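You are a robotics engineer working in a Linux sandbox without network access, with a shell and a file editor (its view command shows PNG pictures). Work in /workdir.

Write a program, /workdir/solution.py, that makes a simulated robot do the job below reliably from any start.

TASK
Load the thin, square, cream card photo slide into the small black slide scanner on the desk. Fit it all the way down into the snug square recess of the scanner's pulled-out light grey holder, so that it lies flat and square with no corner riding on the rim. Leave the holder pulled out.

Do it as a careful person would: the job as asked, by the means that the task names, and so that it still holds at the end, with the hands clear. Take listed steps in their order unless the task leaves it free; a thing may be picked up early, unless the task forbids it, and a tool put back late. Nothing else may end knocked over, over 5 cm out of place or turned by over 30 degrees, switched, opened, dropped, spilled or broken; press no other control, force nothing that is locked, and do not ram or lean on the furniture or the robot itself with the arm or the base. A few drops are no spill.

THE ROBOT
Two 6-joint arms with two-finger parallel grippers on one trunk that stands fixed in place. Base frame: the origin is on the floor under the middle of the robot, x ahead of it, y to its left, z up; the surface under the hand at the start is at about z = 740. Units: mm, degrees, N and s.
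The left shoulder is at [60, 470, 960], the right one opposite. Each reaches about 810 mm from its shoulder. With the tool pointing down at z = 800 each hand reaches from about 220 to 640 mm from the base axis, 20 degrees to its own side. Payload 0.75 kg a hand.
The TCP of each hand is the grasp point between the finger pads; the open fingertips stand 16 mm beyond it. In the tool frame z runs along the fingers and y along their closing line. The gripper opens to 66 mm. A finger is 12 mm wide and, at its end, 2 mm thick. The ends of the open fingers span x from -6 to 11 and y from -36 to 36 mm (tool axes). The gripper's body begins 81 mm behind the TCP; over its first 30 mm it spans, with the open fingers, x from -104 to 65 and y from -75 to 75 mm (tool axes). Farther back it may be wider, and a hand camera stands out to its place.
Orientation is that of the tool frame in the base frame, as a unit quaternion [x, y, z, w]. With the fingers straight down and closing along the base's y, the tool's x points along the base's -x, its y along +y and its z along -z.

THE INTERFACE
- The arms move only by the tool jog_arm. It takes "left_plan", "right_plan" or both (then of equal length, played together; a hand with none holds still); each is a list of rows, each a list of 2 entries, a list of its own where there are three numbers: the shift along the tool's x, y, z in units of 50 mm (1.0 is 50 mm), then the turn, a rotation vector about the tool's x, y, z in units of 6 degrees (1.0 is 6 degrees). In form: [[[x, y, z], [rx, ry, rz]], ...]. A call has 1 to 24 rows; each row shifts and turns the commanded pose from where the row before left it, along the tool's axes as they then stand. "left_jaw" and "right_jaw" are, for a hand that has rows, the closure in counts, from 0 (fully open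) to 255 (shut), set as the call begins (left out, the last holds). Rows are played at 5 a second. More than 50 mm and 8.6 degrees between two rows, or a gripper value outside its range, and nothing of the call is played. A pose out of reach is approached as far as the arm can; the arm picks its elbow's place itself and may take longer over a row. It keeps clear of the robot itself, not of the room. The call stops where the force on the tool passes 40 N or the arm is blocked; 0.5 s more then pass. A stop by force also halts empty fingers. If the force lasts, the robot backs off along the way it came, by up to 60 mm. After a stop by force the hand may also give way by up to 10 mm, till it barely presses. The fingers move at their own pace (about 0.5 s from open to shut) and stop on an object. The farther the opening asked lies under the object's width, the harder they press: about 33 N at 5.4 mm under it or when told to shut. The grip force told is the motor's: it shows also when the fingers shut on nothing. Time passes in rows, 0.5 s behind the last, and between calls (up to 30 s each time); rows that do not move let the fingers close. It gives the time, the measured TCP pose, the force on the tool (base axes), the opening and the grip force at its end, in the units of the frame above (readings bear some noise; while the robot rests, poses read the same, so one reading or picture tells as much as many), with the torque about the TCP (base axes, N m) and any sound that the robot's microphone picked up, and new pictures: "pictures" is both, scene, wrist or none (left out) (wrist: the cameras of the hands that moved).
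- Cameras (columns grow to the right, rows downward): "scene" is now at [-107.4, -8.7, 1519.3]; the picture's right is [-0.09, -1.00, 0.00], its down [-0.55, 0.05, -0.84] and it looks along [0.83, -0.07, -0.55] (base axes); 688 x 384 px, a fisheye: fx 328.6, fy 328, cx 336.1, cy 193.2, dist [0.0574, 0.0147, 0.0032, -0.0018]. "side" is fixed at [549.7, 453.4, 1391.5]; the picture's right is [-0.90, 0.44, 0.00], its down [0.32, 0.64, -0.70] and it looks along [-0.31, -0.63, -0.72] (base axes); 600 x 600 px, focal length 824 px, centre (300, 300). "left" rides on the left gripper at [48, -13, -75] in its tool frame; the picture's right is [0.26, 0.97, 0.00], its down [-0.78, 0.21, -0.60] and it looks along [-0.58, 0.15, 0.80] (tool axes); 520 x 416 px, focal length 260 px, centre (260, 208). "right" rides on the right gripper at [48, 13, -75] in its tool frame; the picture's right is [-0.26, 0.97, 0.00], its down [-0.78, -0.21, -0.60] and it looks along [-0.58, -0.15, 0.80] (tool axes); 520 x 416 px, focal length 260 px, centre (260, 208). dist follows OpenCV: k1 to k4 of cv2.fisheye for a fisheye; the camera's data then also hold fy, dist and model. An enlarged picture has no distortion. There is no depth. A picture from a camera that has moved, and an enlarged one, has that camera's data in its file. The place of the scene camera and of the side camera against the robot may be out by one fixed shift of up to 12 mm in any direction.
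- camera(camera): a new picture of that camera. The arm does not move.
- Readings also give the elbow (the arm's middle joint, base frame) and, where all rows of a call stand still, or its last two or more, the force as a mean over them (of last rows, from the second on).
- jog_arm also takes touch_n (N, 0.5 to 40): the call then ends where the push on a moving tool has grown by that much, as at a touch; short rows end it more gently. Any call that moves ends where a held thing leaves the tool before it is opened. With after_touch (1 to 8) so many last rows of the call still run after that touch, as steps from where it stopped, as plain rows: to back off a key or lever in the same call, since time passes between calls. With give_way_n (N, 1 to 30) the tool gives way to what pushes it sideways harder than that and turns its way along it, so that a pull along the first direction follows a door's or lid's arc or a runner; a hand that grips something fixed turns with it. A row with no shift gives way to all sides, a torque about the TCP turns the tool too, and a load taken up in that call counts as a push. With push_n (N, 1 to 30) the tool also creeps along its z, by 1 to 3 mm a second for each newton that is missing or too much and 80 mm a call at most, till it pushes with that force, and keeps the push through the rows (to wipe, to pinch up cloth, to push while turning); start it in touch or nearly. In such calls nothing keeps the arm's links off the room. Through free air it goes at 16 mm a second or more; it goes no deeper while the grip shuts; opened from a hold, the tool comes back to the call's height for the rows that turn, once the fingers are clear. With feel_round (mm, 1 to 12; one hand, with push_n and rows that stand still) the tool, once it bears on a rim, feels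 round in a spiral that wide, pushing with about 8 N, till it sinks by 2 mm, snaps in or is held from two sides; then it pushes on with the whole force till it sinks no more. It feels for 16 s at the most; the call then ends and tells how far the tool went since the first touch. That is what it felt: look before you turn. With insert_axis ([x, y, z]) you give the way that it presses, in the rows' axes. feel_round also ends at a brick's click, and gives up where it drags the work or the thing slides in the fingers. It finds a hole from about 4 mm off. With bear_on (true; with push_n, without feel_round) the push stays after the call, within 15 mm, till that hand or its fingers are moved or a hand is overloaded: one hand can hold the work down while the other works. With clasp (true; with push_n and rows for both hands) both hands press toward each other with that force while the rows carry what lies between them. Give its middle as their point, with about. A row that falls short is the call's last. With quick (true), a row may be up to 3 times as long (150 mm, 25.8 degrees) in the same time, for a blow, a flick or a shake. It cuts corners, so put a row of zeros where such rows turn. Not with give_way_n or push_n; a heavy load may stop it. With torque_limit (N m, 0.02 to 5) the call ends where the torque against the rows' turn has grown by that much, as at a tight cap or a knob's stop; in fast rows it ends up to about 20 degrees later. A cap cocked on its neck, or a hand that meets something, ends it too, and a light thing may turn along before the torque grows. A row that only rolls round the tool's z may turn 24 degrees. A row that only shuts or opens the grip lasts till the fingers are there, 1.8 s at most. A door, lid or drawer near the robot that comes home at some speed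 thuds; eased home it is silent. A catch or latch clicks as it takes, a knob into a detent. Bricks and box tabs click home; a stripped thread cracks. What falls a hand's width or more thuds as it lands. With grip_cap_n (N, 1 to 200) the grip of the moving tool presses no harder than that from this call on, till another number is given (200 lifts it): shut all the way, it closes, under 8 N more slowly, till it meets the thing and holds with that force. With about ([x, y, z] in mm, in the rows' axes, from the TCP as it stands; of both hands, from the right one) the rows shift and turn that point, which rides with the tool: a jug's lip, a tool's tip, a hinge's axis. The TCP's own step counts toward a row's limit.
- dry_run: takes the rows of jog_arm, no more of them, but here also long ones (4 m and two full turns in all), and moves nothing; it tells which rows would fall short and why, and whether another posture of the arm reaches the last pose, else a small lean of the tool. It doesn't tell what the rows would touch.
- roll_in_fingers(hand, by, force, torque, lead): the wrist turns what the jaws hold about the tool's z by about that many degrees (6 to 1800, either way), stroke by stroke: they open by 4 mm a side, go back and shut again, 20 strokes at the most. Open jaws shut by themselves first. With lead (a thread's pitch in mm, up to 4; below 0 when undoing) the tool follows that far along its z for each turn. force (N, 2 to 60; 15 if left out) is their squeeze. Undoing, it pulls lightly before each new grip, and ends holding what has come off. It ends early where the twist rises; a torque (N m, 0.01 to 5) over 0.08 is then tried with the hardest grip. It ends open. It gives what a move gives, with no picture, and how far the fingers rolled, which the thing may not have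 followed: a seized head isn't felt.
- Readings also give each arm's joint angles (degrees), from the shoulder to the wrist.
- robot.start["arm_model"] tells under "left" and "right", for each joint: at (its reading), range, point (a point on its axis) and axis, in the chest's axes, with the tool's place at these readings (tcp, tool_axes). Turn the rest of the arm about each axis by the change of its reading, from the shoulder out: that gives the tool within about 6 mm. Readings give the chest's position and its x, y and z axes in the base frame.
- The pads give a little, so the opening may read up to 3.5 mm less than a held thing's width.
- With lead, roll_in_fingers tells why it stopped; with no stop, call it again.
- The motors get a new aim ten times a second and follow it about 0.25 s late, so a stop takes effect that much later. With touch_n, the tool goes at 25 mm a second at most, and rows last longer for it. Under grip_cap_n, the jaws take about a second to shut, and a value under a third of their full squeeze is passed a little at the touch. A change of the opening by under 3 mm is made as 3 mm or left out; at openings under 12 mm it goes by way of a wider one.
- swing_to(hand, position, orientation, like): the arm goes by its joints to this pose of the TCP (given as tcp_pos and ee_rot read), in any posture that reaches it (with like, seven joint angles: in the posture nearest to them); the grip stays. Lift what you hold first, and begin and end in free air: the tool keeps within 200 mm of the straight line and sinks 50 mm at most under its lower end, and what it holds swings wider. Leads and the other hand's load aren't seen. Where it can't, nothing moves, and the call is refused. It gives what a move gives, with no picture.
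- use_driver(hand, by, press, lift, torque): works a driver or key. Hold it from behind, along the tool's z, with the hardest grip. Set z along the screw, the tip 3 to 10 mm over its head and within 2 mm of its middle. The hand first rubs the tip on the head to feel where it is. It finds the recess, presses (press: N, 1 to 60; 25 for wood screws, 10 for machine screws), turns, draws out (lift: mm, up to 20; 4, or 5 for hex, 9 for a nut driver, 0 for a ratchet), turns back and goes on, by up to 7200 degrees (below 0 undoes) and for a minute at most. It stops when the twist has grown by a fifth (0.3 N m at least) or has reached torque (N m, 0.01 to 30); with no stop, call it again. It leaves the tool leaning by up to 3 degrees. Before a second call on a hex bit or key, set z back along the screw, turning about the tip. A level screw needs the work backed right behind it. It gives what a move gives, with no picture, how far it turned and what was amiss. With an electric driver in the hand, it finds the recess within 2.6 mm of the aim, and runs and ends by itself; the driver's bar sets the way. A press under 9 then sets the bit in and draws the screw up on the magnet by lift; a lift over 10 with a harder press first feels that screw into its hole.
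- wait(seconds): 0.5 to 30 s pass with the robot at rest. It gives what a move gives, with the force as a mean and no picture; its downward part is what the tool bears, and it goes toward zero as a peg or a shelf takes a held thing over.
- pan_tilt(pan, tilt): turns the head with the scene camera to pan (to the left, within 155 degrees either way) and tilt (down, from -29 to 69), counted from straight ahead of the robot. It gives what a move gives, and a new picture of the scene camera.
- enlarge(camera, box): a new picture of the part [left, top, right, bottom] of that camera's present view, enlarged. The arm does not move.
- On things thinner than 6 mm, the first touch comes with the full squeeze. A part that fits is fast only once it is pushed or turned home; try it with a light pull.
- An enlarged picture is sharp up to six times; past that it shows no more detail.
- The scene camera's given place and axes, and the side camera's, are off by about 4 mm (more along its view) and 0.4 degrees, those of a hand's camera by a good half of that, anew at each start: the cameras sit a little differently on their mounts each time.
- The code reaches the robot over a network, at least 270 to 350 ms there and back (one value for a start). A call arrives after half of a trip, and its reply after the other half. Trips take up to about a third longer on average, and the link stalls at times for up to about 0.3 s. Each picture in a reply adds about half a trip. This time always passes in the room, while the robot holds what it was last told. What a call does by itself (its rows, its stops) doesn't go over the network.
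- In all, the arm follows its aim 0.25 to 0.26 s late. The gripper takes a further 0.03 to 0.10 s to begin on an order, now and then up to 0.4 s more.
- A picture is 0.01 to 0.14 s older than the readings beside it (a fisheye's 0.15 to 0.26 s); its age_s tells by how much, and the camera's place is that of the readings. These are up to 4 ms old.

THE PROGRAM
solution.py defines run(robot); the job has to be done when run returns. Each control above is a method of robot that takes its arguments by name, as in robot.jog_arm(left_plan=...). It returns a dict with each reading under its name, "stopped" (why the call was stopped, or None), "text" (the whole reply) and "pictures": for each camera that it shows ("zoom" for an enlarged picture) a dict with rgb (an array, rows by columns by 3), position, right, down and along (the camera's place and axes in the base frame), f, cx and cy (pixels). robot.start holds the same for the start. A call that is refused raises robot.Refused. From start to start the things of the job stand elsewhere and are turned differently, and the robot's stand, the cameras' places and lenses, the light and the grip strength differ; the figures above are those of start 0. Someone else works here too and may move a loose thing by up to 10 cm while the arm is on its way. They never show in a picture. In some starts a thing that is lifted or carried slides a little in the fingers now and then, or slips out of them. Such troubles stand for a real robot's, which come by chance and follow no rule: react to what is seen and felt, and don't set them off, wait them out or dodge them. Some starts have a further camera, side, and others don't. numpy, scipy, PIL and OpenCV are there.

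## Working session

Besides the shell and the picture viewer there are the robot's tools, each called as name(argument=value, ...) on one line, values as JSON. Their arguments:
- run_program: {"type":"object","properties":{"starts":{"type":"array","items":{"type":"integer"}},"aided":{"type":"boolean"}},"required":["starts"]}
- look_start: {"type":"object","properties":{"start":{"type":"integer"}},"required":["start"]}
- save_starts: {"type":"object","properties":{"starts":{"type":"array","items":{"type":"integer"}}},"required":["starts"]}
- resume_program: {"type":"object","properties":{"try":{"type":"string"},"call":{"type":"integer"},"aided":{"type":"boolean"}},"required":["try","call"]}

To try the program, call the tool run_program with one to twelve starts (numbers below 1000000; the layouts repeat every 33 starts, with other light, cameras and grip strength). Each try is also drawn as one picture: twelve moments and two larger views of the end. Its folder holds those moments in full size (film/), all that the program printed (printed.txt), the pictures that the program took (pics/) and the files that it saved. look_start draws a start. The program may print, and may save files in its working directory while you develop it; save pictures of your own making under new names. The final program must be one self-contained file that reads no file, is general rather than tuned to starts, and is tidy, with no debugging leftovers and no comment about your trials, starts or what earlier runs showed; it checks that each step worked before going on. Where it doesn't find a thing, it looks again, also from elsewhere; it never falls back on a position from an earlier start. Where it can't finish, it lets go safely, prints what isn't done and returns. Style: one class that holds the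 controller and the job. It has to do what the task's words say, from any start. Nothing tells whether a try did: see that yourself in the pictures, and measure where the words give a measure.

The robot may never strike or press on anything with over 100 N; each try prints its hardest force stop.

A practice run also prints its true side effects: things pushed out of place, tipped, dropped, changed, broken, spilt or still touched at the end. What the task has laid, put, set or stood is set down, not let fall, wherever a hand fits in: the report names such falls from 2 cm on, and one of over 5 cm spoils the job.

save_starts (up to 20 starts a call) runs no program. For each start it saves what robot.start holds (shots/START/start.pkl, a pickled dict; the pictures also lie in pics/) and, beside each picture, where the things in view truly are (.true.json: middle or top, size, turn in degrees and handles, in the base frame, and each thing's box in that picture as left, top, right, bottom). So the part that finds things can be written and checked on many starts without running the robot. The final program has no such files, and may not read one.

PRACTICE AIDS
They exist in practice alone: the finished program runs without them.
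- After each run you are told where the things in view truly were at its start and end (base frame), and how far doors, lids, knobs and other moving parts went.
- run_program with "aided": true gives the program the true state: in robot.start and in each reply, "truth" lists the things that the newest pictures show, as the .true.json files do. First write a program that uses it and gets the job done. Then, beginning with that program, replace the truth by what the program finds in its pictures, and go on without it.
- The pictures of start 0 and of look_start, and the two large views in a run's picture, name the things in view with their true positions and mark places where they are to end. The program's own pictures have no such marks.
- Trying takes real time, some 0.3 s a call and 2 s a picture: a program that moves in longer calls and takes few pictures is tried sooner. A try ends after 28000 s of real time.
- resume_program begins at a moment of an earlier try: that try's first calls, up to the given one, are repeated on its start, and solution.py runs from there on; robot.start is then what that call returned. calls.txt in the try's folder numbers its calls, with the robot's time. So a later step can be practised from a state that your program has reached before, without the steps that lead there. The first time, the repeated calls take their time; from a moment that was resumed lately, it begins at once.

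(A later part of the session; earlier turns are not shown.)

View /workdir/runs/048_start319/film.png

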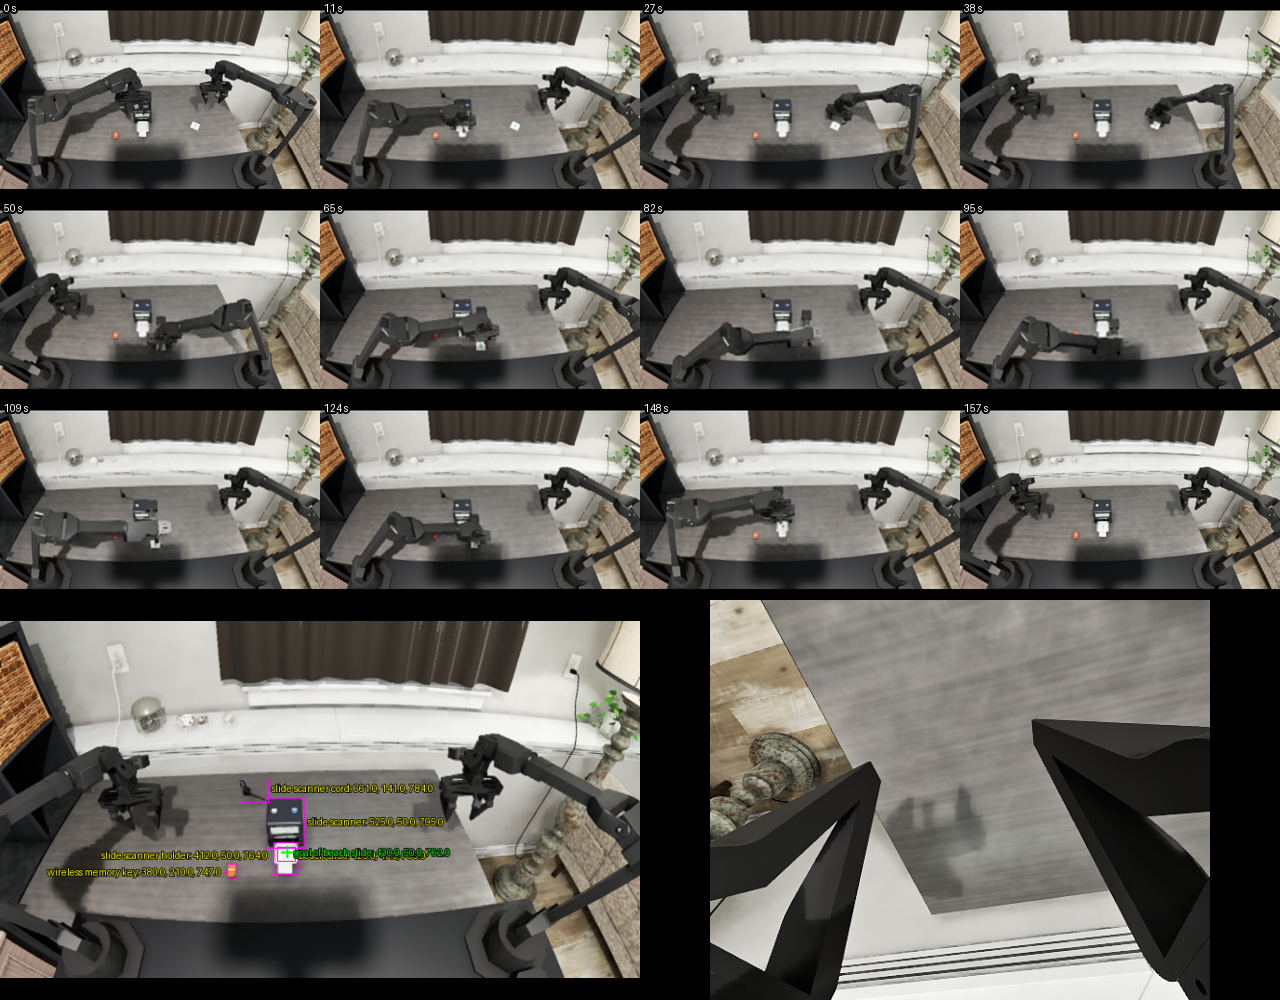

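```bash
cd /workdir && ls runs/048_start319 runs/048_start319/film; ls runs/048_start319/pics | tail -12; cat runs/048_start319/printed.txt; tail -15 runs/048_start319/calls.txt | cut -c1-200; ls
```

```text
runs/048_start319:
calls.txt
film
film.png
pics
printed.txt
solution.py

runs/048_start319/film:
00_0s.png
01_11s.png
02_27s.png
03_38s.png
04_50s.png
05_65s.png
06_82s.png
07_95s.png
08_109s.png
09_124s.png
10_148s.png
11_157s.png
091_zoom.json
091_zoom.png
093_zoom.json
093_zoom.png
098_zoom.json
098_zoom.png
100_zoom.json
100_zoom.png
103_zoom.json
103_zoom.png
114_zoom.json
114_zoom.png
Trouble: the slide is no longer where it was
Trouble: stopped in row 5 (left hand): the held thing left the tool; the commanded pose is now the measured one
The slide lies flat and square in the recess.
79 128.7 s jog_arm
80 129.0 s enlarge
81 131.5 s jog_arm
82 131.8 s enlarge
83 134.8 s jog_arm
84 137.2 s jog_arm
85 139.5 s jog_arm
86 141.4 s jog_arm
87 144.7 s jog_arm
88 146.6 s swing_to
89 148.4 s swing_to
90 151.0 s jog_arm
91 151.3 s enlarge
92 154.8 s jog_arm
93 156.5 s swing_to
an1.py
an2.py
an3.py
an_dry.py
an_dry2.py
an_dry3.py
an_dry4.py
an_id.py
an_id2.py
an_push.py
an_rel.py
an_seat.py
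an_sup.py
an_z.py
build.sh
cal_rows.pkl
core.py
core_v1.py
core_v2.py
core_v3.py
core_v4.py
core_v5.py
dev.py
exp.py
exp_askew.py
exp_dry.py
exp_edge.py
exp_id.py
exp_noline.py
exp_resume.py
exp_tab.py
exp_turn.py
final_v1.py
final_v2.py
fitfinger.py
fitshape.py
kin.py
mont.py
o1.txt
o2.txt
pics
rect.py
res.sh
runs
shots
showlog.py
solution.py
start0
sumr.sh
t_cal.py
t_cal2.py
t_cal3.py
t_chain.py
t_kin.py
t_plan.py
t_replay.py
t_spot.py
t_tab.py
tab.py
tr.sh
vis.py
```

```bash
cd /workdir && sed -n 1,420p solution.py
```

```text
"""Loads the photo slide into the recess of the slide scanner's pulled-out holder.

A pose is the vector (x, y, z, yaw, pitch, roll) in mm and degrees.  A hand's pose is that of the
middle between its fingertips; with all angles zero the fingers point down and close along y.
"""
from itertools import chain, product
from types import SimpleNamespace

import cv2
import numpy as np
from scipy.ndimage import gaussian_filter1d, map_coordinates
from scipy.spatial.transform import Rotation

HANDS = ("left", "right")
JOINTS = [0, 1, 3, 4, 5, 6]               # the six of the seven readings that move
DOWN = np.diag([-1.0, 1.0, -1.0])         # tool axes of a hand that points down
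TIP = np.array([3.7, 0.0, 16.0])          # middle of the fingertips in the tool frame
OPEN = 66.0
# Degrees by which a joint's command has to lead, against friction and sag, to turn it down (row 0) or up (row 1).
LEAD = np.array([[-0.11, -0.25, -0.68, -0.2, -0.26, -0.18], [0.11, 0.45, 0.09, 0.05, 0.1, 0.2]])
SHOULDER_LEAD = np.array([4.72e-3, 1.46e-3])    # what each mm of reach takes off the shoulder's lead
PLATE_FRONT, PLATE_TOP = 184.0, 830.0     # the plate that bears the arms, with a margin
BULGES = np.array([[x, side * y, z] for side in (-1, 1) for x, y, z in (   # the hand's corners that meet it first
    (-44, 28, 84), (-44, 28, 104), (-15, 71, 90), (-15, 71, 116), (15, 71, 90), (70, 50, 100), (70, 50, 130))])
DESK_Z = 740.0
TRAVEL_Z = DESK_Z + 160.0                 # fingertips this high pass over the scanner
RAISED_Z = DESK_Z + 17.0                  # a slide that lies this high lies on the holder
SLIDE_HALF, SLIDE_THICK = 25.0, 2.8
MOUNT_SPOTS = [(x, y) for x in (-19, -11, 0, 11, 19) for y in (-19, -15, 0, 15, 19)    # off the film
               if abs(x) > 17 or y]
SQUEEZE = 14.0                            # N, light enough for the slide's card mount
LEANS = (10, 2, 18, -6, 26, -14, 34, -22, 41)   # degrees by which the fingers may point forward, the best first
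MOST_STEPS = 36
GREY, WARM = 0, 1                         # channels in which edges are sought: brightness, red less blue

# The holder's frame has its origin in the middle of the tray and x towards the scanner.
TRAY_HEIGHT = 23.0                        # of that origin above the desk
RECESS = np.array([32.0, 29.0])           # half sizes
FLOOR_Z, RIM_Z, TAB_Z = 0.4, 4.5, 7.1
SCANNER_BOX = ((40, -55, -23), (150, 55, 92))
HOLDER_BOXES = np.array([((-38, -36, -5), (38, 36, RIM_Z)), ((-74, -21, -4), (-36, 21, TAB_Z))])
TAB_WIDTH = 41.0
STOW = 72.0                               # how far the holder is pushed in to bare the desk below it


class SlideLoader:
    """The arm controller, the vision and the job."""

    def __init__(self, robot):
        self.robot = robot
        self.now = robot.start
        self.arms = {hand: self.make_arm(hand) for hand in HANDS}
        self.holder_parts = [self.rounded_box(-38.1, 38.1, 36.0, -3.9, 3.9, 11.0, 2.5),
                             self.rounded_box(-73.3, -36.4, 20.7, -3.0, 7.1, 3.9, 3.8)]
        self.slide = SimpleNamespace(name="slide", outline=self.slide_outline, height=SLIDE_THICK,
                                     box=(-25, 25, 25), turns=(0, 90, 180, 270), reversed_edge=0.5)
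        self.holder = SimpleNamespace(name="holder", outline=self.holder_outline, height=TRAY_HEIGHT,
                                      box=(-74, 38, 36), turns=(0,), reversed_edge=0.0)
        self.hull = np.vstack([self.finger_points(OPEN), BULGES])
        self.troubled = False              # whether the last action went wrong
        self.loader = None                 # the hand that reaches the holder
        self.lean = None                   # by how much its fingers have to point forward there
        self.holder_pose = None
        self.holder_out = None             # its pose as it was found, pulled out
        self.holder_skew = None
        self.holder_in_doubt = True
        self.stowed = 0.0                  # how far it has been pushed in on purpose
        self.clutter = np.zeros((0, 2))    # places on the desk that are not bare
        self.hint = None                   # where the slide was last known to be
        self.seat = None                   # its pose in the holder's frame, if it was last seen on the holder
        self.start_views = [self.make_view(picture, name if name in HANDS else None)
                            for name, picture in robot.start["pictures"].items()]

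    # ------------------------------------------------------------------ geometry

    @staticmethod
    def turn(axis_angle):
        return cv2.Rodrigues(np.asarray(axis_angle, float))[0]

    @staticmethod
    def rotvec(matrix):
        return Rotation.from_matrix(matrix).as_rotvec()

    @staticmethod
    def axes(pose):
        return Rotation.from_euler("ZYX", pose[3:], degrees=True).as_matrix()

    @staticmethod
    def as_pose(position, axes):
        return np.r_[position, Rotation.from_matrix(axes).as_euler("ZYX", degrees=True)]

    @staticmethod
    def wrap(angle, period=360.0):
        return (angle + period / 2) % period - period / 2

    def place(self, pose, points):
        """Points given in the frame of a pose, in the base frame."""
        return np.asarray(points, float) @ self.axes(pose).T + pose[:3]

    def compose(self, pose, local):
        return self.as_pose(self.place(pose, local[:3]), self.axes(pose) @ self.axes(local))

    def relative(self, pose, other):
        axes = self.axes(pose)
        return self.as_pose((other[:3] - pose[:3]) @ axes, axes.T @ self.axes(other))

    def squared(self, slide, yaw=0.0):
        """The slide's pose with its frame turned by the quarter turns that bring it nearest to a yaw."""
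        return self.compose(slide, np.array([0, 0, 0, 90.0 * round((yaw - slide[3]) / 90), 0, 0]))

    @staticmethod
    def rounded_box(x0, x1, half_y, z0, z1, corner, edge):
        """Surface points of a box with rounded corners and edges."""
        around, up = np.meshgrid(np.radians(np.linspace(0, 90, 6)), np.radians(np.linspace(-90, 90, 10)))
        radius = corner - edge + edge * np.cos(up)
        z = np.where(up > 0, z1 - edge, z0 + edge) + edge * np.sin(up)
        out, aside = radius * np.cos(around), half_y - corner + radius * np.sin(around)
        quarters = [np.stack([x + sx * out, sy * aside, z], -1)
                    for x, sx in ((x0 + corner, -1), (x1 - corner, 1)) for sy in (-1, 1)]
        return np.reshape(quarters, (-1, 3))

    # ------------------------------------------------------------------ kinematics

    def make_arm(self, hand):
        start = self.robot.start
        model = start["arm_model"][hand]
        chest_axes, chest = np.array(start["chest axes"]).T, np.array(start["chest position"])
        axis = np.array(model["axis"])[JOINTS] @ chest_axes.T
        tcp, tool = self.read_tool(hand)
        picture = start["pictures"].get(hand) or self.robot.camera(camera=hand)["pictures"][hand]
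        return SimpleNamespace(
            zero=np.array(model["at"])[JOINTS], limits=np.array(model["range"])[JOINTS],
            point=np.array(model["point"])[JOINTS] @ chest_axes.T + chest,
            axis=axis / np.linalg.norm(axis, axis=1)[:, None],
            tcp=chest_axes @ model["tcp"] + chest,
            tool=Rotation.from_matrix(chest_axes @ np.array(model["tool_axes"]).T).as_matrix(),
            command=(tcp, tool), calibrated=False, parked=False,
            held=None,                     # the slide's pose in the hand's frame while it is held
            bare_spot=None,                # where that slide can be laid down if something goes wrong
            skew=np.eye(3),                # turns the tool's axes as read into the true ones
            told_mount=(picture["position"] - tcp) @ tool, mount=(picture["position"] - tcp) @ tool,
            mount_axes=tool.T @ self.picture_axes(picture),
            size=picture["rgb"].shape[1::-1], lens=(picture["f"], picture["cx"], picture["cy"]))

    def forward(self, hand, angles):
        """TCP, tool axes and Jacobian at these joint angles."""
        arm = self.arms[hand]
        axes, shift, joint_axes, joint_points = np.eye(3), np.zeros(3), [], []
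        for axis, point, angle in zip(arm.axis, arm.point, np.radians(angles - arm.zero)):
            joint_axes.append(axes @ axis)
            joint_points.append(axes @ point + shift)
            step = self.turn(axis * angle)
            shift, axes = shift + axes @ (point - step @ point), axes @ step
        tcp = axes @ arm.tcp + shift
        jacobian = np.vstack([np.cross(joint_axes, tcp - np.array(joint_points)).T, np.transpose(joint_axes)])
        return tcp, axes @ arm.tool, jacobian

    def inverse(self, hand, tcp, tool, seed):
        """Joint angles near the seed for this TCP and these tool axes, or None."""
        angles = np.array(seed, float)
        for _ in range(40):
            at, axes, jacobian = self.forward(hand, angles)
            step = np.degrees(np.linalg.lstsq(jacobian, np.r_[tcp - at, self.rotvec(tool @ axes.T)], rcond=None)[0])
            size = np.abs(step).max()
            angles += step * min(1.0, 15.0 / (size + 1e-9))
            if size < 1e-3:
                return angles
        return None

    def read_tool(self, hand):
        return np.array(self.now[hand + "_tcp_pos"]), Rotation.from_quat(self.now[hand + "_ee_rot"]).as_matrix()

    def read_joints(self, hand):
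        told = np.array(self.now[hand + "_joint angles"])[JOINTS]
        fine = self.inverse(hand, *self.read_tool(hand), told)
        return told if fine is None else fine

    def hand_pose(self, hand, tool=None):
        tcp, axes = tool or self.read_tool(hand)
        axes = self.arms[hand].skew @ axes
        return self.as_pose(tcp + axes @ TIP, axes @ DOWN)

    def tool_for(self, hand, pose):
        """The TCP and tool axes that are read when the hand has this pose."""
        axes = self.axes(pose) @ DOWN
        return pose[:3] - axes @ TIP, self.arms[hand].skew.T @ axes

    def joints_for(self, hand, pose, seed=None, least_elbow=22.0):
        """Joint angles for a hand pose, or None where it is out of reach."""
        arm = self.arms[hand]
        tcp, tool = self.tool_for(hand, pose)
        _, shoulder, elbow, _, wrist, _ = arm.point
        if (np.linalg.norm(tcp + tool @ arm.tool.T @ (wrist - arm.tcp) - shoulder)
                > np.linalg.norm(elbow - shoulder) + np.linalg.norm(wrist - elbow)):
            return None
        if seed is None:
            out = tcp - arm.point[0]
            heading = np.degrees(np.arctan2(out[1], out[0]))
            seed = [heading * arm.axis[0][2], 25.0, 85.0, 0.0, 70.0, self.wrap(heading - pose[3]) * arm.axis[0][2]]
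        angles = self.inverse(hand, tcp, tool, seed)
        if angles is None or angles[2] < least_elbow:
            return None
        return angles if np.all((angles > arm.limits[:, 0] + 4) & (angles < arm.limits[:, 1] - 2)) else None

    # ------------------------------------------------------------------ motion

    def swing(self, hand, pose):
        """A move through free air that also makes the commanded pose known."""
        tcp, tool = self.tool_for(hand, pose)
        self.now = self.robot.swing_to(hand=hand, position=tcp.tolist(),
                                       orientation=Rotation.from_matrix(tool).as_quat().tolist())
        self.arms[hand].command, self.arms[hand].parked = (tcp, tool), False

    def play(self, hand, targets, rest=2, **options):
        """Sends commanded tool poses as rows, followed by some rows of rest."""
        arm = self.arms[hand]
        rows, arm.parked = [], False
        for tcp, tool in targets:
            parts = int(max(np.linalg.norm(tcp - arm.command[0]) / 48,
                            np.degrees(np.linalg.norm(self.rotvec(arm.command[1].T @ tool))) / 8.3)) + 1
            for left in range(parts, 0, -1):
                at, axes = arm.command
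                shift, twist = (tcp - at) @ axes / left, self.rotvec(axes.T @ tool) / left
                rows.append([(shift / 50).tolist(), (np.degrees(twist) / 6).tolist()])
                arm.command = (at + axes @ shift, axes @ self.turn(twist))
        rows += [[[0, 0, 0], [0, 0, 0]]] * rest
        for first in range(0, len(rows), 24):
            self.now = self.robot.jog_arm(**{hand + "_plan": rows[first:first + 24]}, **options)
            trouble = self.now["stopped"] or next((key for key in self.now if "out of reach" in key), None)
            if trouble:
                arm.command = self.resting_command(hand)
                raise RuntimeError(trouble)

    def leads(self, hand, angles):
        leads = LEAD.copy()
        leads[:, 1] -= SHOULDER_LEAD * abs(self.forward(hand, angles)[2][2, 1])
        return leads

    def resting_command(self, hand):
        """The commanded tool pose under which the arm stays where it is without bearing on anything."""
        angles = self.read_joints(hand)
        return self.forward(hand, angles + self.leads(hand, angles).mean(axis=0))[:2]

    def move(self, hand, *poses, pace=25.0, leeway=12.0):
        """Moves along straight lines at a pace in mm a row, leading each joint by its friction and sag."""
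        at, angles = self.hand_pose(hand), self.read_joints(hand)
        lead = self.inverse(hand, *self.arms[hand].command, angles) - angles
        targets = []
        for pose in poses:
            change = np.r_[pose[:3] - at[:3], self.wrap(pose[3:] - at[3:])]
            steps = int(max(np.linalg.norm(change[:3]) / pace, np.abs(change[3:]).max() / min(6.0, pace / 3))) + 1
            for share in np.arange(1, steps + 1) / steps:
                ahead = self.joints_for(hand, at + share * change, angles, least_elbow=14.0)
                if ahead is None:
                    raise RuntimeError(f"the {hand} hand cannot reach {np.round(pose)}")
                down, up = self.leads(hand, ahead)
                lead, angles = np.select([ahead < angles - 0.01, ahead > angles + 0.01], [down, up], lead), ahead
                targets.append(self.forward(hand, angles + lead)[:2])
            at = pose
        self.play(hand, targets)
        if np.linalg.norm(self.hand_pose(hand)[:3] - at[:3]) > leeway:
            raise RuntimeError(f"the {hand} hand did not get to {np.round(at)}")

    def touch_down(self, hand, pose, doubt):
        """Lowers the hand until the soft arm stays behind on what it should meet at a pose, within a doubt (mm)."""
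        aim = pose - [0, 0, 4.0, 0, 0, 0]
        self.move(hand, aim, pace=4.0, leeway=doubt + 10.0)
        while self.hand_pose(hand)[2] - aim[2] < 3.0:
            aim[2] -= 3.0
            if aim[2] < pose[2] - doubt - 4.0:
                raise RuntimeError(f"the {hand} hand met nothing where it should have")
            tcp, tool = self.arms[hand].command
            self.play(hand, [(tcp - [0, 0, 3.0], tool)])

    def set_jaw(self, hand, opening, rest=5):
        closure = int(np.clip(round(255 * (1 - opening / OPEN)), 0, 255))
        self.play(hand, [self.resting_command(hand)], rest=rest, grip_cap_n=SQUEEZE, **{hand + "_jaw": closure})

    def grips_slide(self, hand):
        return abs(self.now[hand + "_grip_width"] - 2 * SLIDE_HALF) < 2.5 and self.now[hand + "_gripper_force"] > 1.5

    def rise(self, hand):
        """Takes the hand straight up to where it can pass over the scanner."""
        tcp, tool = self.read_tool(hand)
        arm = self.arms[hand]
        if tcp[2] < TRAVEL_Z - 20:
            start, axes = arm.command
            lift = np.array([0, 0, TRAVEL_Z + 25 - tcp[2]])
            inward = (arm.point[0] - tcp) * [0.04, 0.04, 0]
            self.play(hand, [(start + share * lift + share ** 3 * inward, axes) for share in np.linspace(0.1, 1, 10)])

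    def travel(self, hand, pose):
        """Takes an empty hand over everything on the desk to a high pose, with the other hand out of the way."""
        self.park(HANDS[1 - HANDS.index(hand)])
        self.rise(hand)
        self.calibrate(hand)
        self.swing(hand, pose)
        self.calibrate(hand)

    def park(self, hand):
        arm = self.arms[hand]
        if not arm.parked:
            self.rise(hand)
            self.swing(hand, np.array([340.0, 0.8 * arm.point[0][1], 990.0, 0, 0, 0]))
            arm.parked = True

    # ------------------------------------------------------------------ pictures

    @staticmethod
    def picture_axes(picture):
        return Rotation.from_matrix(np.transpose([picture["right"], picture["down"], picture["along"]])).as_matrix()

    def make_view(self, picture, hand=None):
        """A picture with its camera; a hand's camera is placed by what is known of that hand's errors."""
        view = SimpleNamespace(rgb=picture["rgb"], position=np.array(picture["position"], float),
                               axes=self.picture_axes(picture), dist=picture.get("dist"), hand=hand,
                               focal=np.array([picture["f"], picture.get("fy", picture["f"])]),
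                               centre=np.array([picture["cx"], picture["cy"]]) - 0.5)
        colour = view.rgb.astype(np.float32)
        view.channels = (cv2.GaussianBlur(colour.mean(axis=2), (0, 0), 0.7),
                         cv2.GaussianBlur(colour[..., 0] - colour[..., 2], (0, 0), 1.0))
        view.hidden = np.zeros(colour.shape[:2], np.uint8)
        if hand:
            arm = self.arms[hand]
            tool = view.axes @ arm.mount_axes.T
            view.tool = (view.position - tool @ arm.told_mount, tool)
            view.pose = self.hand_pose(hand, view.tool)
            view.position, view.axes = view.tool[0] + arm.skew @ tool @ arm.mount, arm.skew @ view.axes
            view.opening = self.now[hand + "_grip_width"]
            for side in (-1, 1):
                self.hide(view, self.place(view.pose, self.finger_corners(side, view.opening, 60.0, 1.5)))
        return view

    def hide(self, view, points):
        hull = cv2.convexHull(np.round(self.project(view, points)).astype(np.int32))
        cv2.fillConvexPoly(view.hidden, hull, 1)

    def hide_holder(self, view, holder):
        """Marks the part of a view in which the holder covers the desk."""
        for low, high in self.holder_boxes():
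            corners = self.place(holder, list(product(*zip(low - 2, high + 2))))
            if np.all((corners - view.position) @ view.axes[:, 2] > 30):
                self.hide(view, corners)

    @staticmethod
    def project(view, points):
        local = (np.asarray(points, float) - view.position) @ view.axes
        flat = local[..., :2] / np.maximum(local[..., 2:], 1.0)
        if view.dist is not None:
            radius = np.linalg.norm(flat, axis=-1, keepdims=True) + 1e-9
            angle = np.arctan(radius)
            flat = flat / radius * angle * np.polyval([*view.dist[::-1], 1.0], angle ** 2)
        return flat * view.focal + view.centre

    def wide_view(self, hand):
        return self.make_view(self.robot.camera(camera=hand)["pictures"][hand], hand)

    def close_up(self, hand, points):
        """An enlarged view of the part of the hand camera's picture that shows these points."""
        arm = self.arms[hand]
        tcp, tool = self.read_tool(hand)
        tool = arm.skew @ tool
        camera = SimpleNamespace(position=tcp + tool @ arm.mount, axes=tool @ arm.mount_axes, dist=None,
                                 focal=arm.lens[0], centre=np.array(arm.lens[1:]))
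        pixels, size = self.project(camera, points), np.array(arm.size)
        low, high = np.clip(pixels.min(axis=0), 0, size), np.clip(pixels.max(axis=0), 0, size)
        span = size * np.clip(((high - low) / size).max(), 0.25, 1.0)
        corner = np.clip((low + high - span) / 2, 0, size - span)
        box = [int(v) for v in np.r_[corner, corner + span]]
        return self.make_view(self.robot.enlarge(camera=hand, box=box)["pictures"]["zoom"], hand)

    # ------------------------------------------------------------------ outlines
    # An outline gives points in the frame of a thing, the normals in the picture that lead from them
    # to the brighter (or warmer) side, the channel of each and its weight in a fit.

    @staticmethod
    def finger_corners(side, opening, length, margin=0.0):
        """Corners of the wedge of one finger in the hand's frame."""
        return np.array([[x * (4.65 + margin + 0.21 * up), side * (opening / 2 + out), up - margin]
                         for up in (0.0, length) for x in (-1, 1) for out in (-margin, 2.7 + margin + 0.41 * up)])

    def lines_outline(self, view, pose, lines):
        """The outline made of straight lines: (start, end, way to the bright side, points, channel, weight)."""
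        parts = []
        for start, end, bright, count, channel, weight in lines:
            first, last, aside = self.project(view, self.place(pose, [start, end, np.add(start, bright)]))
            normal = np.array([last[1] - first[1], first[0] - last[0]]) / (np.linalg.norm(last - first) + 1e-9)
            normal *= np.sign(normal @ (aside - first))
            parts.append((np.linspace(start, end, count), np.tile(normal, (count, 1)),
                          np.full(count, channel), np.full(count, weight)))
        return [np.concatenate(column) for column in zip(*parts)]

    def fingers_outline(self, view, pose):
        lines = []
        for side in (-1, 1):
            corners = self.finger_corners(side, view.opening, 20.0)
            for a, b, bright in ((1, 5, (-1, side, -1)), (0, 2, (0, 0, -1)), (2, 6, (1, -side, 0))):
                inset = 0.12 * (corners[b] - corners[a])
                lines.append((corners[a] + inset, corners[b] - inset, bright, 14, GREY, 1.0))
        return self.lines_outline(view, pose, lines)

    def slide_outline(self, view, pose):
        """The mount's edges and those of the blue part of its picture, about the middle of the upper face."""
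        camera = (view.position - pose[:3]) @ self.axes(pose)
        lines = [((-15, -11.25, 0), (15, -11.25, 0), (0, -1, 0), 18, WARM, 1.0),
                 ((-15, -0.7, 0), (3, -0.7, 0), (0, -1, 0), 10, WARM, 0.3),
                 ((-16.9, -10, 0), (-16.9, 4.5, 0), (-1, 0, 0), 12, WARM, 1.0),
                 ((16.9, -10, 0), (16.9, 4.5, 0), (1, 0, 0), 12, WARM, 1.0)]
        for out in np.array([[1.0, 0, 0], [0, 1.0, 0], [-1.0, 0, 0], [0, -1.0, 0]]):
            # Where a side face shows, either of its two edges may be the stronger one.
            side_shows = camera @ out > SLIDE_HALF + 0.1 * camera[2]
            middle = out * SLIDE_HALF - [0, 0, SLIDE_THICK / 2 if side_shows else 0.4]
            along = 22.5 * np.cross([0, 0, 1.0], out)
            lines.append((middle - along, middle + along, -out, 24, GREY, 0.15 if side_shows else 1.0))
        return self.lines_outline(view, pose, lines)

    def holder_outline(self, view, pose):
        """The silhouette of the tray and its tab."""
        hulls = []
        for part in self.holder_parts:
```

View /workdir/runs/048_start319/pics/114_zoom.png

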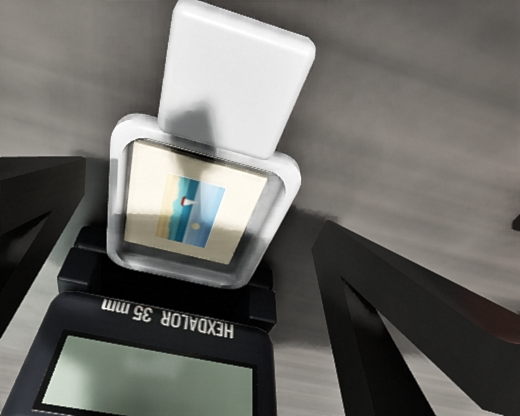

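```bash
cd /workdir && sed -n 420,830p solution.py
```

```text
        for part in self.holder_parts:
            pixels = self.project(view, self.place(pose, part)).astype(np.float32)
            order = cv2.convexHull(pixels, returnPoints=False)[:, 0]
            order = np.r_[order, order[0]]
            hulls.append((part[order], pixels[order]))
        points, normals = [], []
        for (corners, pixels), (_, other) in zip(hulls, hulls[::-1]):
            length = np.r_[0, np.cumsum(np.linalg.norm(np.diff(corners[:, :2], axis=0), axis=1) + 1e-6)]
            gap = 0.02 * np.ptp(other, axis=0).max()
            for along in np.arange(0, length[-1], 1.8):
                i = np.searchsorted(length, along, "right") - 1
                share = (along - length[i]) / (length[i + 1] - length[i])
                step = pixels[i + 1] - pixels[i]
                if cv2.pointPolygonTest(other, (pixels[i] + share * step).tolist(), True) < -gap:
                    points.append(corners[i] + share * (corners[i + 1] - corners[i]))
                    normals.append(np.array([-step[1], step[0]]) / (np.linalg.norm(step) + 1e-9))
        count = len(points)
        return np.reshape(points, (count, 3)), np.reshape(normals, (count, 2)), np.full(count, GREY), np.ones(count)

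    # ------------------------------------------------------------------ measuring

    @staticmethod
    def visible(view, pixels):
        height, width = view.hidden.shape
        column, row = np.round(pixels[..., 0]).astype(int), np.round(pixels[..., 1]).astype(int)
        inside = (column >= 2) & (column < width - 2) & (row >= 2) & (row < height - 2)
        return inside & (view.hidden[np.clip(row, 0, height - 1), np.clip(column, 0, width - 1)] == 0)

    @staticmethod
    def sample(image, pixels):
        return map_coordinates(image, [pixels[..., 1], pixels[..., 0]], order=1, mode="nearest")

    def fit(self, view, outline, guess, spread, reaches=(3.5, 2.0, 1.2, 0.9), reversed_edge=0.0):
        """Fits an outline to the edges of a view, looking for them within ever smaller reaches (mm).

        The pose is held near the guess by the spread of each of its parts.  The result tells which share
        of the outline is in sight, which share of that lies on an edge, and the same for its coloured edges.
        """
        pose, spread = np.array(guess, float), np.asarray(spread, float)
        scale = view.focal[0] / max((pose[:3] - view.position) @ view.axes[:, 2], 30.0)
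        noise = max(0.2 * scale, 0.4)
        for reach in reaches:
            points, normals, channels, weights = outline(view, pose)
            width = max(reach * scale, 2.0)
            offsets = np.linspace(-width, width, int(8 * width) + 1)
            across = self.project(view, self.place(pose, points))[:, None] + offsets[:, None] * normals[:, None]
            seen = self.visible(view, across[:, [0, len(offsets) // 2, -1]]).all(axis=1)
            if seen.sum() < 15:
                return SimpleNamespace(pose=pose, seen=0.0, support=0.0, colour=0.0)
            points, normals, channels, weights, across = (a[seen] for a in (points, normals, channels, weights, across))
            along = 1.5 * normals[:, None, ::-1] * [1, -1]
            profiles = [np.mean([self.sample(image, across + k * along) for k in (-1, 0, 1)], axis=0)
                        for image in view.channels]
            profile = np.choose(channels[:, None], profiles)
            rise = 4 * gaussian_filter1d(profile, 3.0, axis=1, order=1, mode="nearest")
            rise = np.maximum(rise, -reversed_edge * (channels[:, None] == GREY) * rise)
            best = (rise * np.exp(-0.5 * (offsets / width) ** 2)).argmax(axis=1)
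            rows = np.arange(len(best))
            edges, trust = across[rows, best], np.clip((rise[rows, best] - 1.0) / 2.0, 0.0, 1.0)

            def misses(at):
                return np.sum((self.project(view, self.place(at, points)) - edges) * normals, axis=1)

            slopes = np.transpose([(misses(pose + 0.01 * e) - misses(pose)) / 0.01 for e in np.eye(6)])
            for cutoff in np.geomspace(max(width / 2, noise), max(width / 5, noise), 5):
                miss, cutoffs = misses(pose), cutoff / np.sqrt(weights)
                weight = trust / (1 + (miss / cutoffs) ** 2) ** 2 / (3 * cutoffs) ** 2
                pose -= np.linalg.solve(slopes.T * weight @ slopes + np.diag(spread ** -2.0),
                                        slopes.T * weight @ miss + (pose - guess) / spread ** 2)
        good = (np.abs(misses(pose)) < 2 * noise / np.sqrt(weights)) & (trust > 0.4)
        colour = good[channels == WARM].mean() if np.sum(channels == WARM) > 7 else 1.0
        return SimpleNamespace(pose=pose, seen=seen.mean(), support=good.mean(), colour=colour)

    def from_above(self, view, image, z, middle, half, cell):
        """An image of a view redrawn on a level plane, and where that plane is in sight."""
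        steps = np.arange(-half, half + 1) * cell
        x, y = np.meshgrid(middle[0] + steps, middle[1] + steps)
        pixels = self.project(view, np.stack([x, y, np.full_like(x, z)], -1)).astype(np.float32)
        scale = view.focal[0] / np.linalg.norm(np.r_[middle[:2], z] - view.position)
        smooth = cv2.GaussianBlur(image, (0, 0), max(0.4 * cell * scale, 0.3))
        flat = cv2.remap(smooth, pixels[..., 0], pixels[..., 1], cv2.INTER_LINEAR, borderMode=cv2.BORDER_REPLICATE)
        return flat, cv2.erode(self.visible(view, pixels).astype(np.uint8), np.ones((3, 3))) > 0

    def match(self, view, thing, middle, radius, yaws, cell, count=1):
        """Scores and flat poses, within a radius of a point, at which an outline best lies on a view's edges."""
        inner, half = int(radius / cell), int((radius + 85) / cell)
        slopes = []
        for image, faint in zip(view.channels, (2.0, 1.0)):
            flat, seen = self.from_above(view, image, middle[2], middle, half, cell)
            slope = np.stack(np.gradient(cv2.GaussianBlur(flat, (0, 0), 1.0))[::-1], -1)
            slopes.append(slope * (seen / (np.linalg.norm(slope, axis=-1) + faint))[..., None])
        agreement = {}
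        for sector in range(24):
            way = np.array([np.cos(sector * np.pi / 12), np.sin(sector * np.pi / 12)], np.float32)
            for channel, slope in enumerate(slopes):
                lead = slope @ way
                either_way = np.maximum(lead, -0.5 * thing.reversed_edge * lead)
                agreement[channel, sector] = either_way if channel == GREY else lead
        above = SimpleNamespace(position=np.array([0, 0, 2000.0]), axes=DOWN @ np.diag([-1.0, -1, 1]), dist=None,
                                focal=2000.0, centre=np.zeros(2))
        points, normals, channels, _ = (a[::2] for a in thing.outline(above, np.zeros(6)))
        bearings = np.degrees(np.arctan2(-normals[:, 1], normals[:, 0]))
        scores = []
        for yaw in yaws:
            corners = np.round(points @ self.turn([0, 0, np.radians(yaw)]).T / cell).astype(int) + half - inner
            sectors = np.round((bearings + yaw) / 15).astype(int) % 24
            scores.append(sum(agreement[channel, sector][row:row + 2 * inner + 1, column:column + 2 * inner + 1]
                              for (column, row, _), channel, sector in zip(corners, channels, sectors)))
        best_yaw, score = np.argmax(scores, axis=0), np.max(scores, axis=0) / len(points)
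        found = []
        for _ in range(count):
            row, column = np.unravel_index(score.argmax(), score.shape)
            spot = middle[:2] + (np.array([column, row]) - inner) * cell
            found.append((score[row, column], np.r_[spot, middle[2], self.wrap(yaws[best_yaw[row, column]]), 0, 0]))
            cv2.circle(score, (int(column), int(row)), int(min(25, radius / 3) / cell), -1.0, -1)
        return found

    def spot(self, view, thing, middle, radius):
        """Places where a thing may be in a wide view, however it is turned, each with a score."""
        found = []
        for score, guess in self.match(view, thing, np.r_[middle[:2], DESK_Z + thing.height], radius,
                                       np.arange(0, 360, 6), 3.0, count=3):
            if score > 0.3:
                result = self.fit(view, thing.outline, guess, [15, 15, 15, 8, 3, 3], (6.0, 4.0, 2.5, 1.5))
                if result.seen > 0.35 and result.support > 0.6:
                    found.append((score * result.support, result.pose))
        return sorted(found, key=lambda entry: -entry[0])

    def locate(self, view, thing, guess, slack, tilt, twist=15, least_seen=0.22):
        """The fit of a thing expected within a slack (mm), a tilt and a twist (degrees) of a guess, or None."""
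        yaws = np.add.outer(thing.turns, guess[3] + np.arange(-twist, twist + 1, 3)).ravel()
        spread = [10, 10, min(slack, 15), 10, tilt, tilt]
        results = []
        for _, flat in self.match(view, thing, guess[:3], slack, yaws, 1.5, count=2) + [(0, guess)]:
            start = self.as_pose(flat[:3], self.axes(guess) @ self.turn([0, 0, np.radians(flat[3] - guess[3])]))
            result = self.fit(view, thing.outline, start, spread, reversed_edge=thing.reversed_edge)
            if result.support < 0.85:
                reaches = (8.0, 5.0, 3.5, 2.0, 1.2, 0.9)
                again = self.fit(view, thing.outline, start, spread, reaches, thing.reversed_edge)
                result = max(result, again, key=lambda r: r.support * r.seen)
            if result.seen > least_seen and result.support > 0.6 and result.colour > 0.3:
                results.append(result)
                if result.support > 0.85:
                    break
        return max(results, key=lambda r: r.support, default=None)

    def footprint(self, thing, pose, margin):
        x0, x1, half_y = thing.box
        return self.place(pose, list(product((x0 - margin, x1 + margin), (-half_y - margin, half_y + margin), [0])))

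    def level(self, view, pose):
        """Corrects the hand's skew by a thing that is known to lie level, and gives that thing's true pose."""
        fix = self.turn(np.cross(self.axes(pose)[:, 2], [0, 0, 1.0]))
        self.arms[view.hand].skew = fix @ self.arms[view.hand].skew
        wrist = view.tool[0]
        view.position, view.axes = wrist + fix @ (view.position - wrist), fix @ view.axes
        view.pose = self.hand_pose(view.hand, view.tool)
        return self.as_pose(wrist + fix @ (pose[:3] - wrist), fix @ self.axes(pose)) * [1, 1, 1, 1, 0, 0]

    def measure(self, hand, thing, guess, slack, tilt, twist=15, below=None):
        """The pose of a thing that lies level, perhaps partly below the holder, from an enlarged view; or None."""
        view = self.close_up(hand, self.footprint(thing, guess, slack))
        if below is not None:
            self.hide_holder(view, below)
        result = self.locate(view, thing, guess, slack, tilt, twist)
        return None if result is None else self.level(view, result.pose)

    def calibrate(self, hand):
        """Finds where the hand's camera sits against the open fingertips, unless that is known.

        The dark fingers do not show against everything, so this is tried wherever the hand stops.
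        """
        arm = self.arms[hand]
        if arm.calibrated or self.now[hand + "_grip_width"] < OPEN - 2:
            return
        view = self.close_up(hand, self.place(self.hand_pose(hand), [[x, y, 0] for x in (-16, 16) for y in (-48, 48)]))
        view.hidden[:] = 0
        points, normals, _, _ = self.fingers_outline(view, view.pose)
        shifts = np.mgrid[-7.5:7.6:0.75, -7.5:7.6:0.75, -7.5:7.6:1.5].reshape(3, -1).T
        pixels = self.project(view, self.place(view.pose, points) + shifts[:, None])
        image, step = np.log(view.channels[GREY] + 10), 0.008 * view.focal[0] * normals
        contrast = np.minimum(self.sample(image, pixels + step) - self.sample(image, pixels - step), 0.4)
        guess = view.pose + np.r_[shifts[contrast.mean(axis=1).argmax()], 0, 0, 0]
        result = self.fit(view, self.fingers_outline, guess, [3, 3, 3, 1, 1, 1], (2.0, 1.5, 1.0, 0.7))
        if result.support > 0.8:
            arm.mount = arm.mount - (result.pose - view.pose)[:3] @ self.axes(view.pose) @ DOWN
            arm.calibrated = True

    def note_clutter(self, view, slide):
        """Notes where, around the slide, a view shows something more colourful than the bare desk."""
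        half, cell = 70, 5.0
        flat, seen = self.from_above(view, view.rgb.astype(np.float32), DESK_Z + 7, slide, half, cell)
        tint = flat / (flat.sum(axis=2, keepdims=True) + 60)
        tint -= tint.mean(axis=2, keepdims=True)
        rows, columns = np.nonzero(seen & (np.linalg.norm(tint - np.median(tint[seen], axis=0), axis=2) > 0.15))
        places = slide[:2] + (np.stack([columns, rows], 1) - half) * cell
        self.clutter = places[np.linalg.norm(places - slide[:2], axis=1) > 32]

    # ------------------------------------------------------------------ planning

    def above(self, thing, lean, back=0.0, lift=0.0, turn=0.0, short=0.0):
        """The hand's pose over a thing: short of it, lifted, turned, leaning and drawn back along the fingers."""
        pose = self.compose(thing, np.array([-short, 0, lift, turn, -lean, 0]))
        return self.compose(pose, np.array([0, 0, back, 0, 0, 0]))

    def meets_robot(self, hand, pose):
        """Whether the hand would meet the plate that bears the arms, or the foot of its own arm."""
        tcp, tool = self.tool_for(hand, pose)
        x, _, z = np.vstack([self.place(pose, self.hull), tcp + (self.hull @ DOWN + TIP) @ tool.T]).T
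        return np.min(x + 2.5 * np.maximum(z - PLATE_TOP, 0)) < PLATE_FRONT or self.stretch(hand, pose) < 190

    def stretch(self, hand, pose):
        return np.linalg.norm(pose[:2] - self.arms[hand].point[0][:2])

    def reach(self, hand, *poses):
        """How far the elbow stays bent at the worst of these poses; 0 if one is out of reach or locks the wrist."""
        elbows = []
        for pose in poses:
            angles = None if self.meets_robot(hand, pose) else self.joints_for(hand, pose)
            if angles is None or abs(angles[3]) > 135 or angles[4] < 12 or abs(angles[5]) > 160:
                return 0.0
            elbows.append(angles[2])
        return min(elbows)

    def stand_off(self, hand, pose, most):
        """The pose drawn back from the scanner by as much, up to a most (mm), as this hand can do."""
        for short in np.linspace(most, 0, 5):
            drawn_back = pose - np.r_[short * self.axes(self.holder_pose)[:, 0], 0, 0, 0]
            if self.reach(hand, drawn_back):
                break
        return drawn_back

    def finger_points(self, opening):
        return np.vstack([np.linspace(*self.finger_corners(side, opening, 80.0).reshape(2, 4, 3), 17).reshape(-1, 3)
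                          for side in (-1, 1)])

    def hand_points(self, opening, backs=(0,)):
        """Points on the parts of the hand that could meet something, in its frame, as it is drawn back by these."""
        plates = [np.mgrid[x0:x1:10j, -half:half:12j, z:z:1j].reshape(3, -1).T
                  for x0, x1, half, z in ((-30, 35, 75, 92), (30, 108, 35, 97), (-62, -30, 28, 78))]
        points = np.vstack([self.finger_points(opening), *plates])
        return np.vstack([points + [0, 0, back] for back in backs])

    def holder_boxes(self):
        return HOLDER_BOXES + [self.stowed, 0, 0]

    def clearance(self, points, holder, boxes=None):
        """The least distance of these points from the scanner and its holder, or from other boxes in its frame."""
        local = (points - holder[:3]) @ self.axes(holder)
        boxes = (SCANNER_BOX, *self.holder_boxes()) if boxes is None else boxes
        return min(np.linalg.norm(local - np.clip(local, *box), axis=-1).min() for box in boxes)

    def at_holder(self, slide):
        """Whether the slide is up at the holder rather than on the desk."""
        return slide[2] > RAISED_Z and self.clearance(slide[:3], self.holder_pose, HOLDER_BOXES) < 45

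    def clutter_distance(self, points):
        if not len(self.clutter):
            return np.inf
        return np.linalg.norm(self.clutter[:, None] - np.atleast_2d(points)[:, :2], axis=-1).min()

    def best_approaches(self, hand, slide, holder, choices, opening, least_room, least_elbow):
        """Those choices (cost, aim, lean) by which this hand gets its fingertips to the slide, the best first.

        An aim is the pose, in the slide's frame, at which the fingertips are to arrive.  The fingers
        are fully open up to the last stretch, and then have the given opening.
        """
        backs = (0, 10, 20, 35, 45, 70, 100)
        body = np.vstack([self.hand_points(opening, backs[:4]), self.hand_points(OPEN, backs[4:])])
        boxes = [SCANNER_BOX] if self.at_holder(slide) else None
        options = []
        for cost, aim, lean in choices:
            pose = self.above(self.compose(slide, aim), lean, lift=-SLIDE_THICK)
            points = self.place(pose, body)
            room = min(self.clearance(points, holder, boxes), self.clutter_distance(points[body[:, 2] < 6]))
            if room > least_room and abs(pose[3]) < 100:
                options.append((cost + abs(pose[3]) / 45 + max(0, 22 - room) / 3, pose, aim, lean))
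        reachable = []
        for cost, pose, aim, lean in sorted(options, key=lambda option: option[0]):
            poses = pose + np.outer(backs, np.r_[self.axes(pose)[:, 2], 0, 0, 0])
            elbow = self.reach(hand, *poses)
            if elbow > least_elbow:
                cramped = any(self.meets_robot(hand, pose - [8, 0, 0, 0, 0, 0]) for pose in poses)
                reachable.append((cost + max(0, 55 - elbow) / 6 + 2 * cramped, aim, lean))
            if len(reachable) == 10:
                break
        return [option[1:] for option in sorted(reachable, key=lambda option: option[0])]

    def plan_grasp(self, hand, slide, holder, leans, least_elbow, opening=OPEN):
        """The best aim and lean with which this hand can pinch the slide and lift it straight up, or None."""
        face = self.place(slide, np.mgrid[-25:25:11j, -25:25:11j, 0:1].reshape(3, -1).T)
        face[:, 2] = holder[2]
        if not self.at_holder(slide) and self.clearance(face, holder) < 8:
            return None
        choices = [(abs(lean - leans[0]) / 8, np.array([0, 0, 0, turn, 0, 0.0]), lean)
                   for turn in self.slide.turns for lean in leans]
        return next(iter(self.best_approaches(hand, slide, holder, choices, opening, 7, least_elbow)), None)

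    def plan_drag(self, hand, slide, holder):
        """An aim and a lean for this hand's shut fingertips and a shift that takes the slide into the open, or None."""
        def freedom(shift):
            spot = slide + shift
            return min(self.clearance(spot[:3], holder, (SCANNER_BOX, *HOLDER_BOXES)), self.clutter_distance(spot),
                       spot[0] - PLATE_FRONT, 720 - self.stretch(hand, spot))

        ways = [np.array([np.cos(angle), np.sin(angle), 0, 0, 0, 0]) for angle in np.radians(np.arange(0, 360, 20))]
        shifts = sorted((60 * way for way in ways), key=lambda shift: -freedom(shift) - freedom(shift / 2))[:3]
        # The aim puts the lowest edge of the leaning fingertips on a spot of the mount.
        choices = [(abs(lean - LEANS[0]) / 8 + max(abs(x), abs(y)) / 1.2 + min(abs(x), abs(y)) / 8,
                    self.compose(np.array([x, y, 0, yaw - slide[3], 0, 0]), np.r_[4.0 * np.sign(lean), np.zeros(5)]),
                    lean) for x, y in MOUNT_SPOTS for yaw in (0, 40, -40, 80, -80) for lean in LEANS]
        body = self.hand_points(0.0)
        for (aim, lean), shift in product(self.best_approaches(hand, slide, holder, choices, 0.0, 3, 24), shifts):
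            path = self.above(self.compose(slide, aim), lean) + np.outer([0, 0.3, 0.6, 1], shift)
            room = [self.clearance(self.place(pose, body), holder) for pose in path]
            if min(room) > min(room[0] - 1, 15) and self.reach(hand, *path[1:]) > 24:
                return aim, lean, shift
        return None

    def plan_loading(self, hand, holder, least_elbow):
        """The best lean with which this hand reaches into the recess, or None."""
        for margin, lean in product((12, 0), (*range(12, 37, 3), 9, 6)):
            pose = self.above(holder, lean)
            if self.reach(hand, pose, pose + [-margin, 0, 20, 0, 0, 0]) > least_elbow:
                return lean
        return None

    def plan_shift(self, start, end):
        """The loading hand's poses on the holder's tab with the holder in by these two depths, or None."""
        ways = ([self.above(self.holder_pose, self.lean, short=short - depth) for depth in (start, end)]
                for short in (62, 54, 46))
        return next((way for way in ways if self.reach(self.loader, *way)), None)

    def plan_staging(self, hand, slide, holder, lean):
        """A bare spot between the slide and the holder where this hand can lay it for the loading hand."""
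        yaw = np.clip(holder[3], -15, 15)
        spots = [np.array([x, y, DESK_Z + SLIDE_THICK, yaw, 0, 0])
                 for x in range(240, 521, 15) for y in range(-300, 301, 15)]
        spots.sort(key=lambda spot: np.linalg.norm((spot - slide)[:2]) + 1.2 * np.linalg.norm((spot - holder)[:2]))
        body = self.hand_points(OPEN)
        for spot in spots:
            lay, take = (self.above(spot, angle, lift=-SLIDE_THICK) for angle in (lean, self.lean))
            if (self.relative(holder, spot)[0] < -50 and self.clutter_distance(spot) > 75
                    and min(self.clearance(self.place(pose, body), holder) for pose in (lay, take)) > 35
                    and self.reach(self.loader, take, take - [25, 0, 0, 0, 0, 0]) > 56
                    and self.reach(hand, lay, lay - [10, 0, 0, 0, 0, 0]) > 46):
                return spot
        raise RuntimeError("there is no spot that both hands reach")

    def plan_way(self, hand, start, end, held, holder):
        """Poses that take a hand with the slide low over the desk and round the scanner to an end pose, or None."""
        start = np.r_[start[:2], max(start[2], end[2]), start[3:]]
        body = np.vstack([self.hand_points(2 * SLIDE_HALF), self.footprint(self.slide, held, 0)])
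        offsets = (0, -40, 40, -80, 80, -130, 130)
        for x, y, upright in sorted(product(offsets, offsets, (0, 20)), key=lambda detour: np.dot(detour, detour)):
            middle = (start + end) / 2 + [x, y, (start[2] - end[2] + upright) / 2, 0, upright, 0]
            path = np.vstack([np.linspace(start, middle, 8), np.linspace(middle, end, 8)[1:]])
            rooms = (([self.clearance(self.place(pose, body), holder, boxes) for pose in path], wanted)
                     for boxes, wanted in (([SCANNER_BOX], 15), (HOLDER_BOXES, 4)))
            free = all(min(room) >= min(wanted, room[0] - 1, room[-1] - 1) for room, wanted in rooms)
            if free and self.reach(hand, *path[2:]):
                return start, middle, end
        return None

    def vantage(self, hand, place, yaw, lean):
        """A high pose from which this hand's camera looks at a place, if it can be with this yaw and lean; or None."""
        out = place[:2] - self.arms[hand].point[0][:2]
        heading = np.degrees(np.arctan2(out[1], out[0]))
        lean = np.interp(place[0], [190, 240], [-24, max(lean, 8)])       # keeps the plate out of the way
        for yaw, lean in product((yaw, heading / 2, heading), (lean, lean + 8, lean - 8, 16, 24, 32, 40, -10)):
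            pose = self.above(np.r_[place[:2], DESK_Z, yaw, 0, 0], lean, (TRAVEL_Z - DESK_Z) / np.cos(np.radians(lean)))
            if self.reach(hand, pose) > 36:
                return pose
        return None

    # ------------------------------------------------------------------ searching

    def survey(self, with_start):
        """Yields ever more views of the desk: those of the start, of the head, and of the hands from many places."""
        if with_start:
            yield self.start_views
        for hand in HANDS:
            self.park(hand)
        self.now = self.robot.pan_tilt(pan=0, tilt=52)
        scene = self.make_view(self.now["pictures"]["scene"])
        views = [scene]
        for y in (-170, 230):
            corners = self.project(scene, [[x, y + side, DESK_Z] for x in (180, 700) for side in (-260, 260)])
            box = np.clip([corners.min(axis=0), corners.max(axis=0)], 0, scene.hidden.shape[::-1]).astype(int)
            reply = self.robot.enlarge(camera="scene", box=box.ravel().tolist())
            views.append(self.make_view(reply["pictures"]["zoom"]))
        yield views
        for x, lean in ((300.0, -22.0), (320.0, 0.0), (450.0, 8.0)):
            for hand, ys in (("left", (120, 280, 440)), ("right", (-20, -180, -340))):
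                for y in ys:
                    pose = np.array([x, y, 940.0, 0, -lean, 0])
                    if self.reach(hand, pose) > 25:
                        self.travel(hand, pose)
                        yield [self.wide_view(hand)]

    def candidates(self, thing, with_start):
        """Yields places where a thing seems to be, the likeliest of each round of views first."""
        for views in self.survey(with_start):
            found = [entry for view in views for entry in self.spot(view, thing, np.array([420.0, 50.0]), 500)]
            tried = []
            for _, pose in sorted(found, key=lambda entry: -entry[0]):
                if len(tried) < 3 and all(np.linalg.norm((pose - other)[:2]) > 70 for other in tried):
                    tried.append(pose)
                    yield pose

    def find_holder(self):
```

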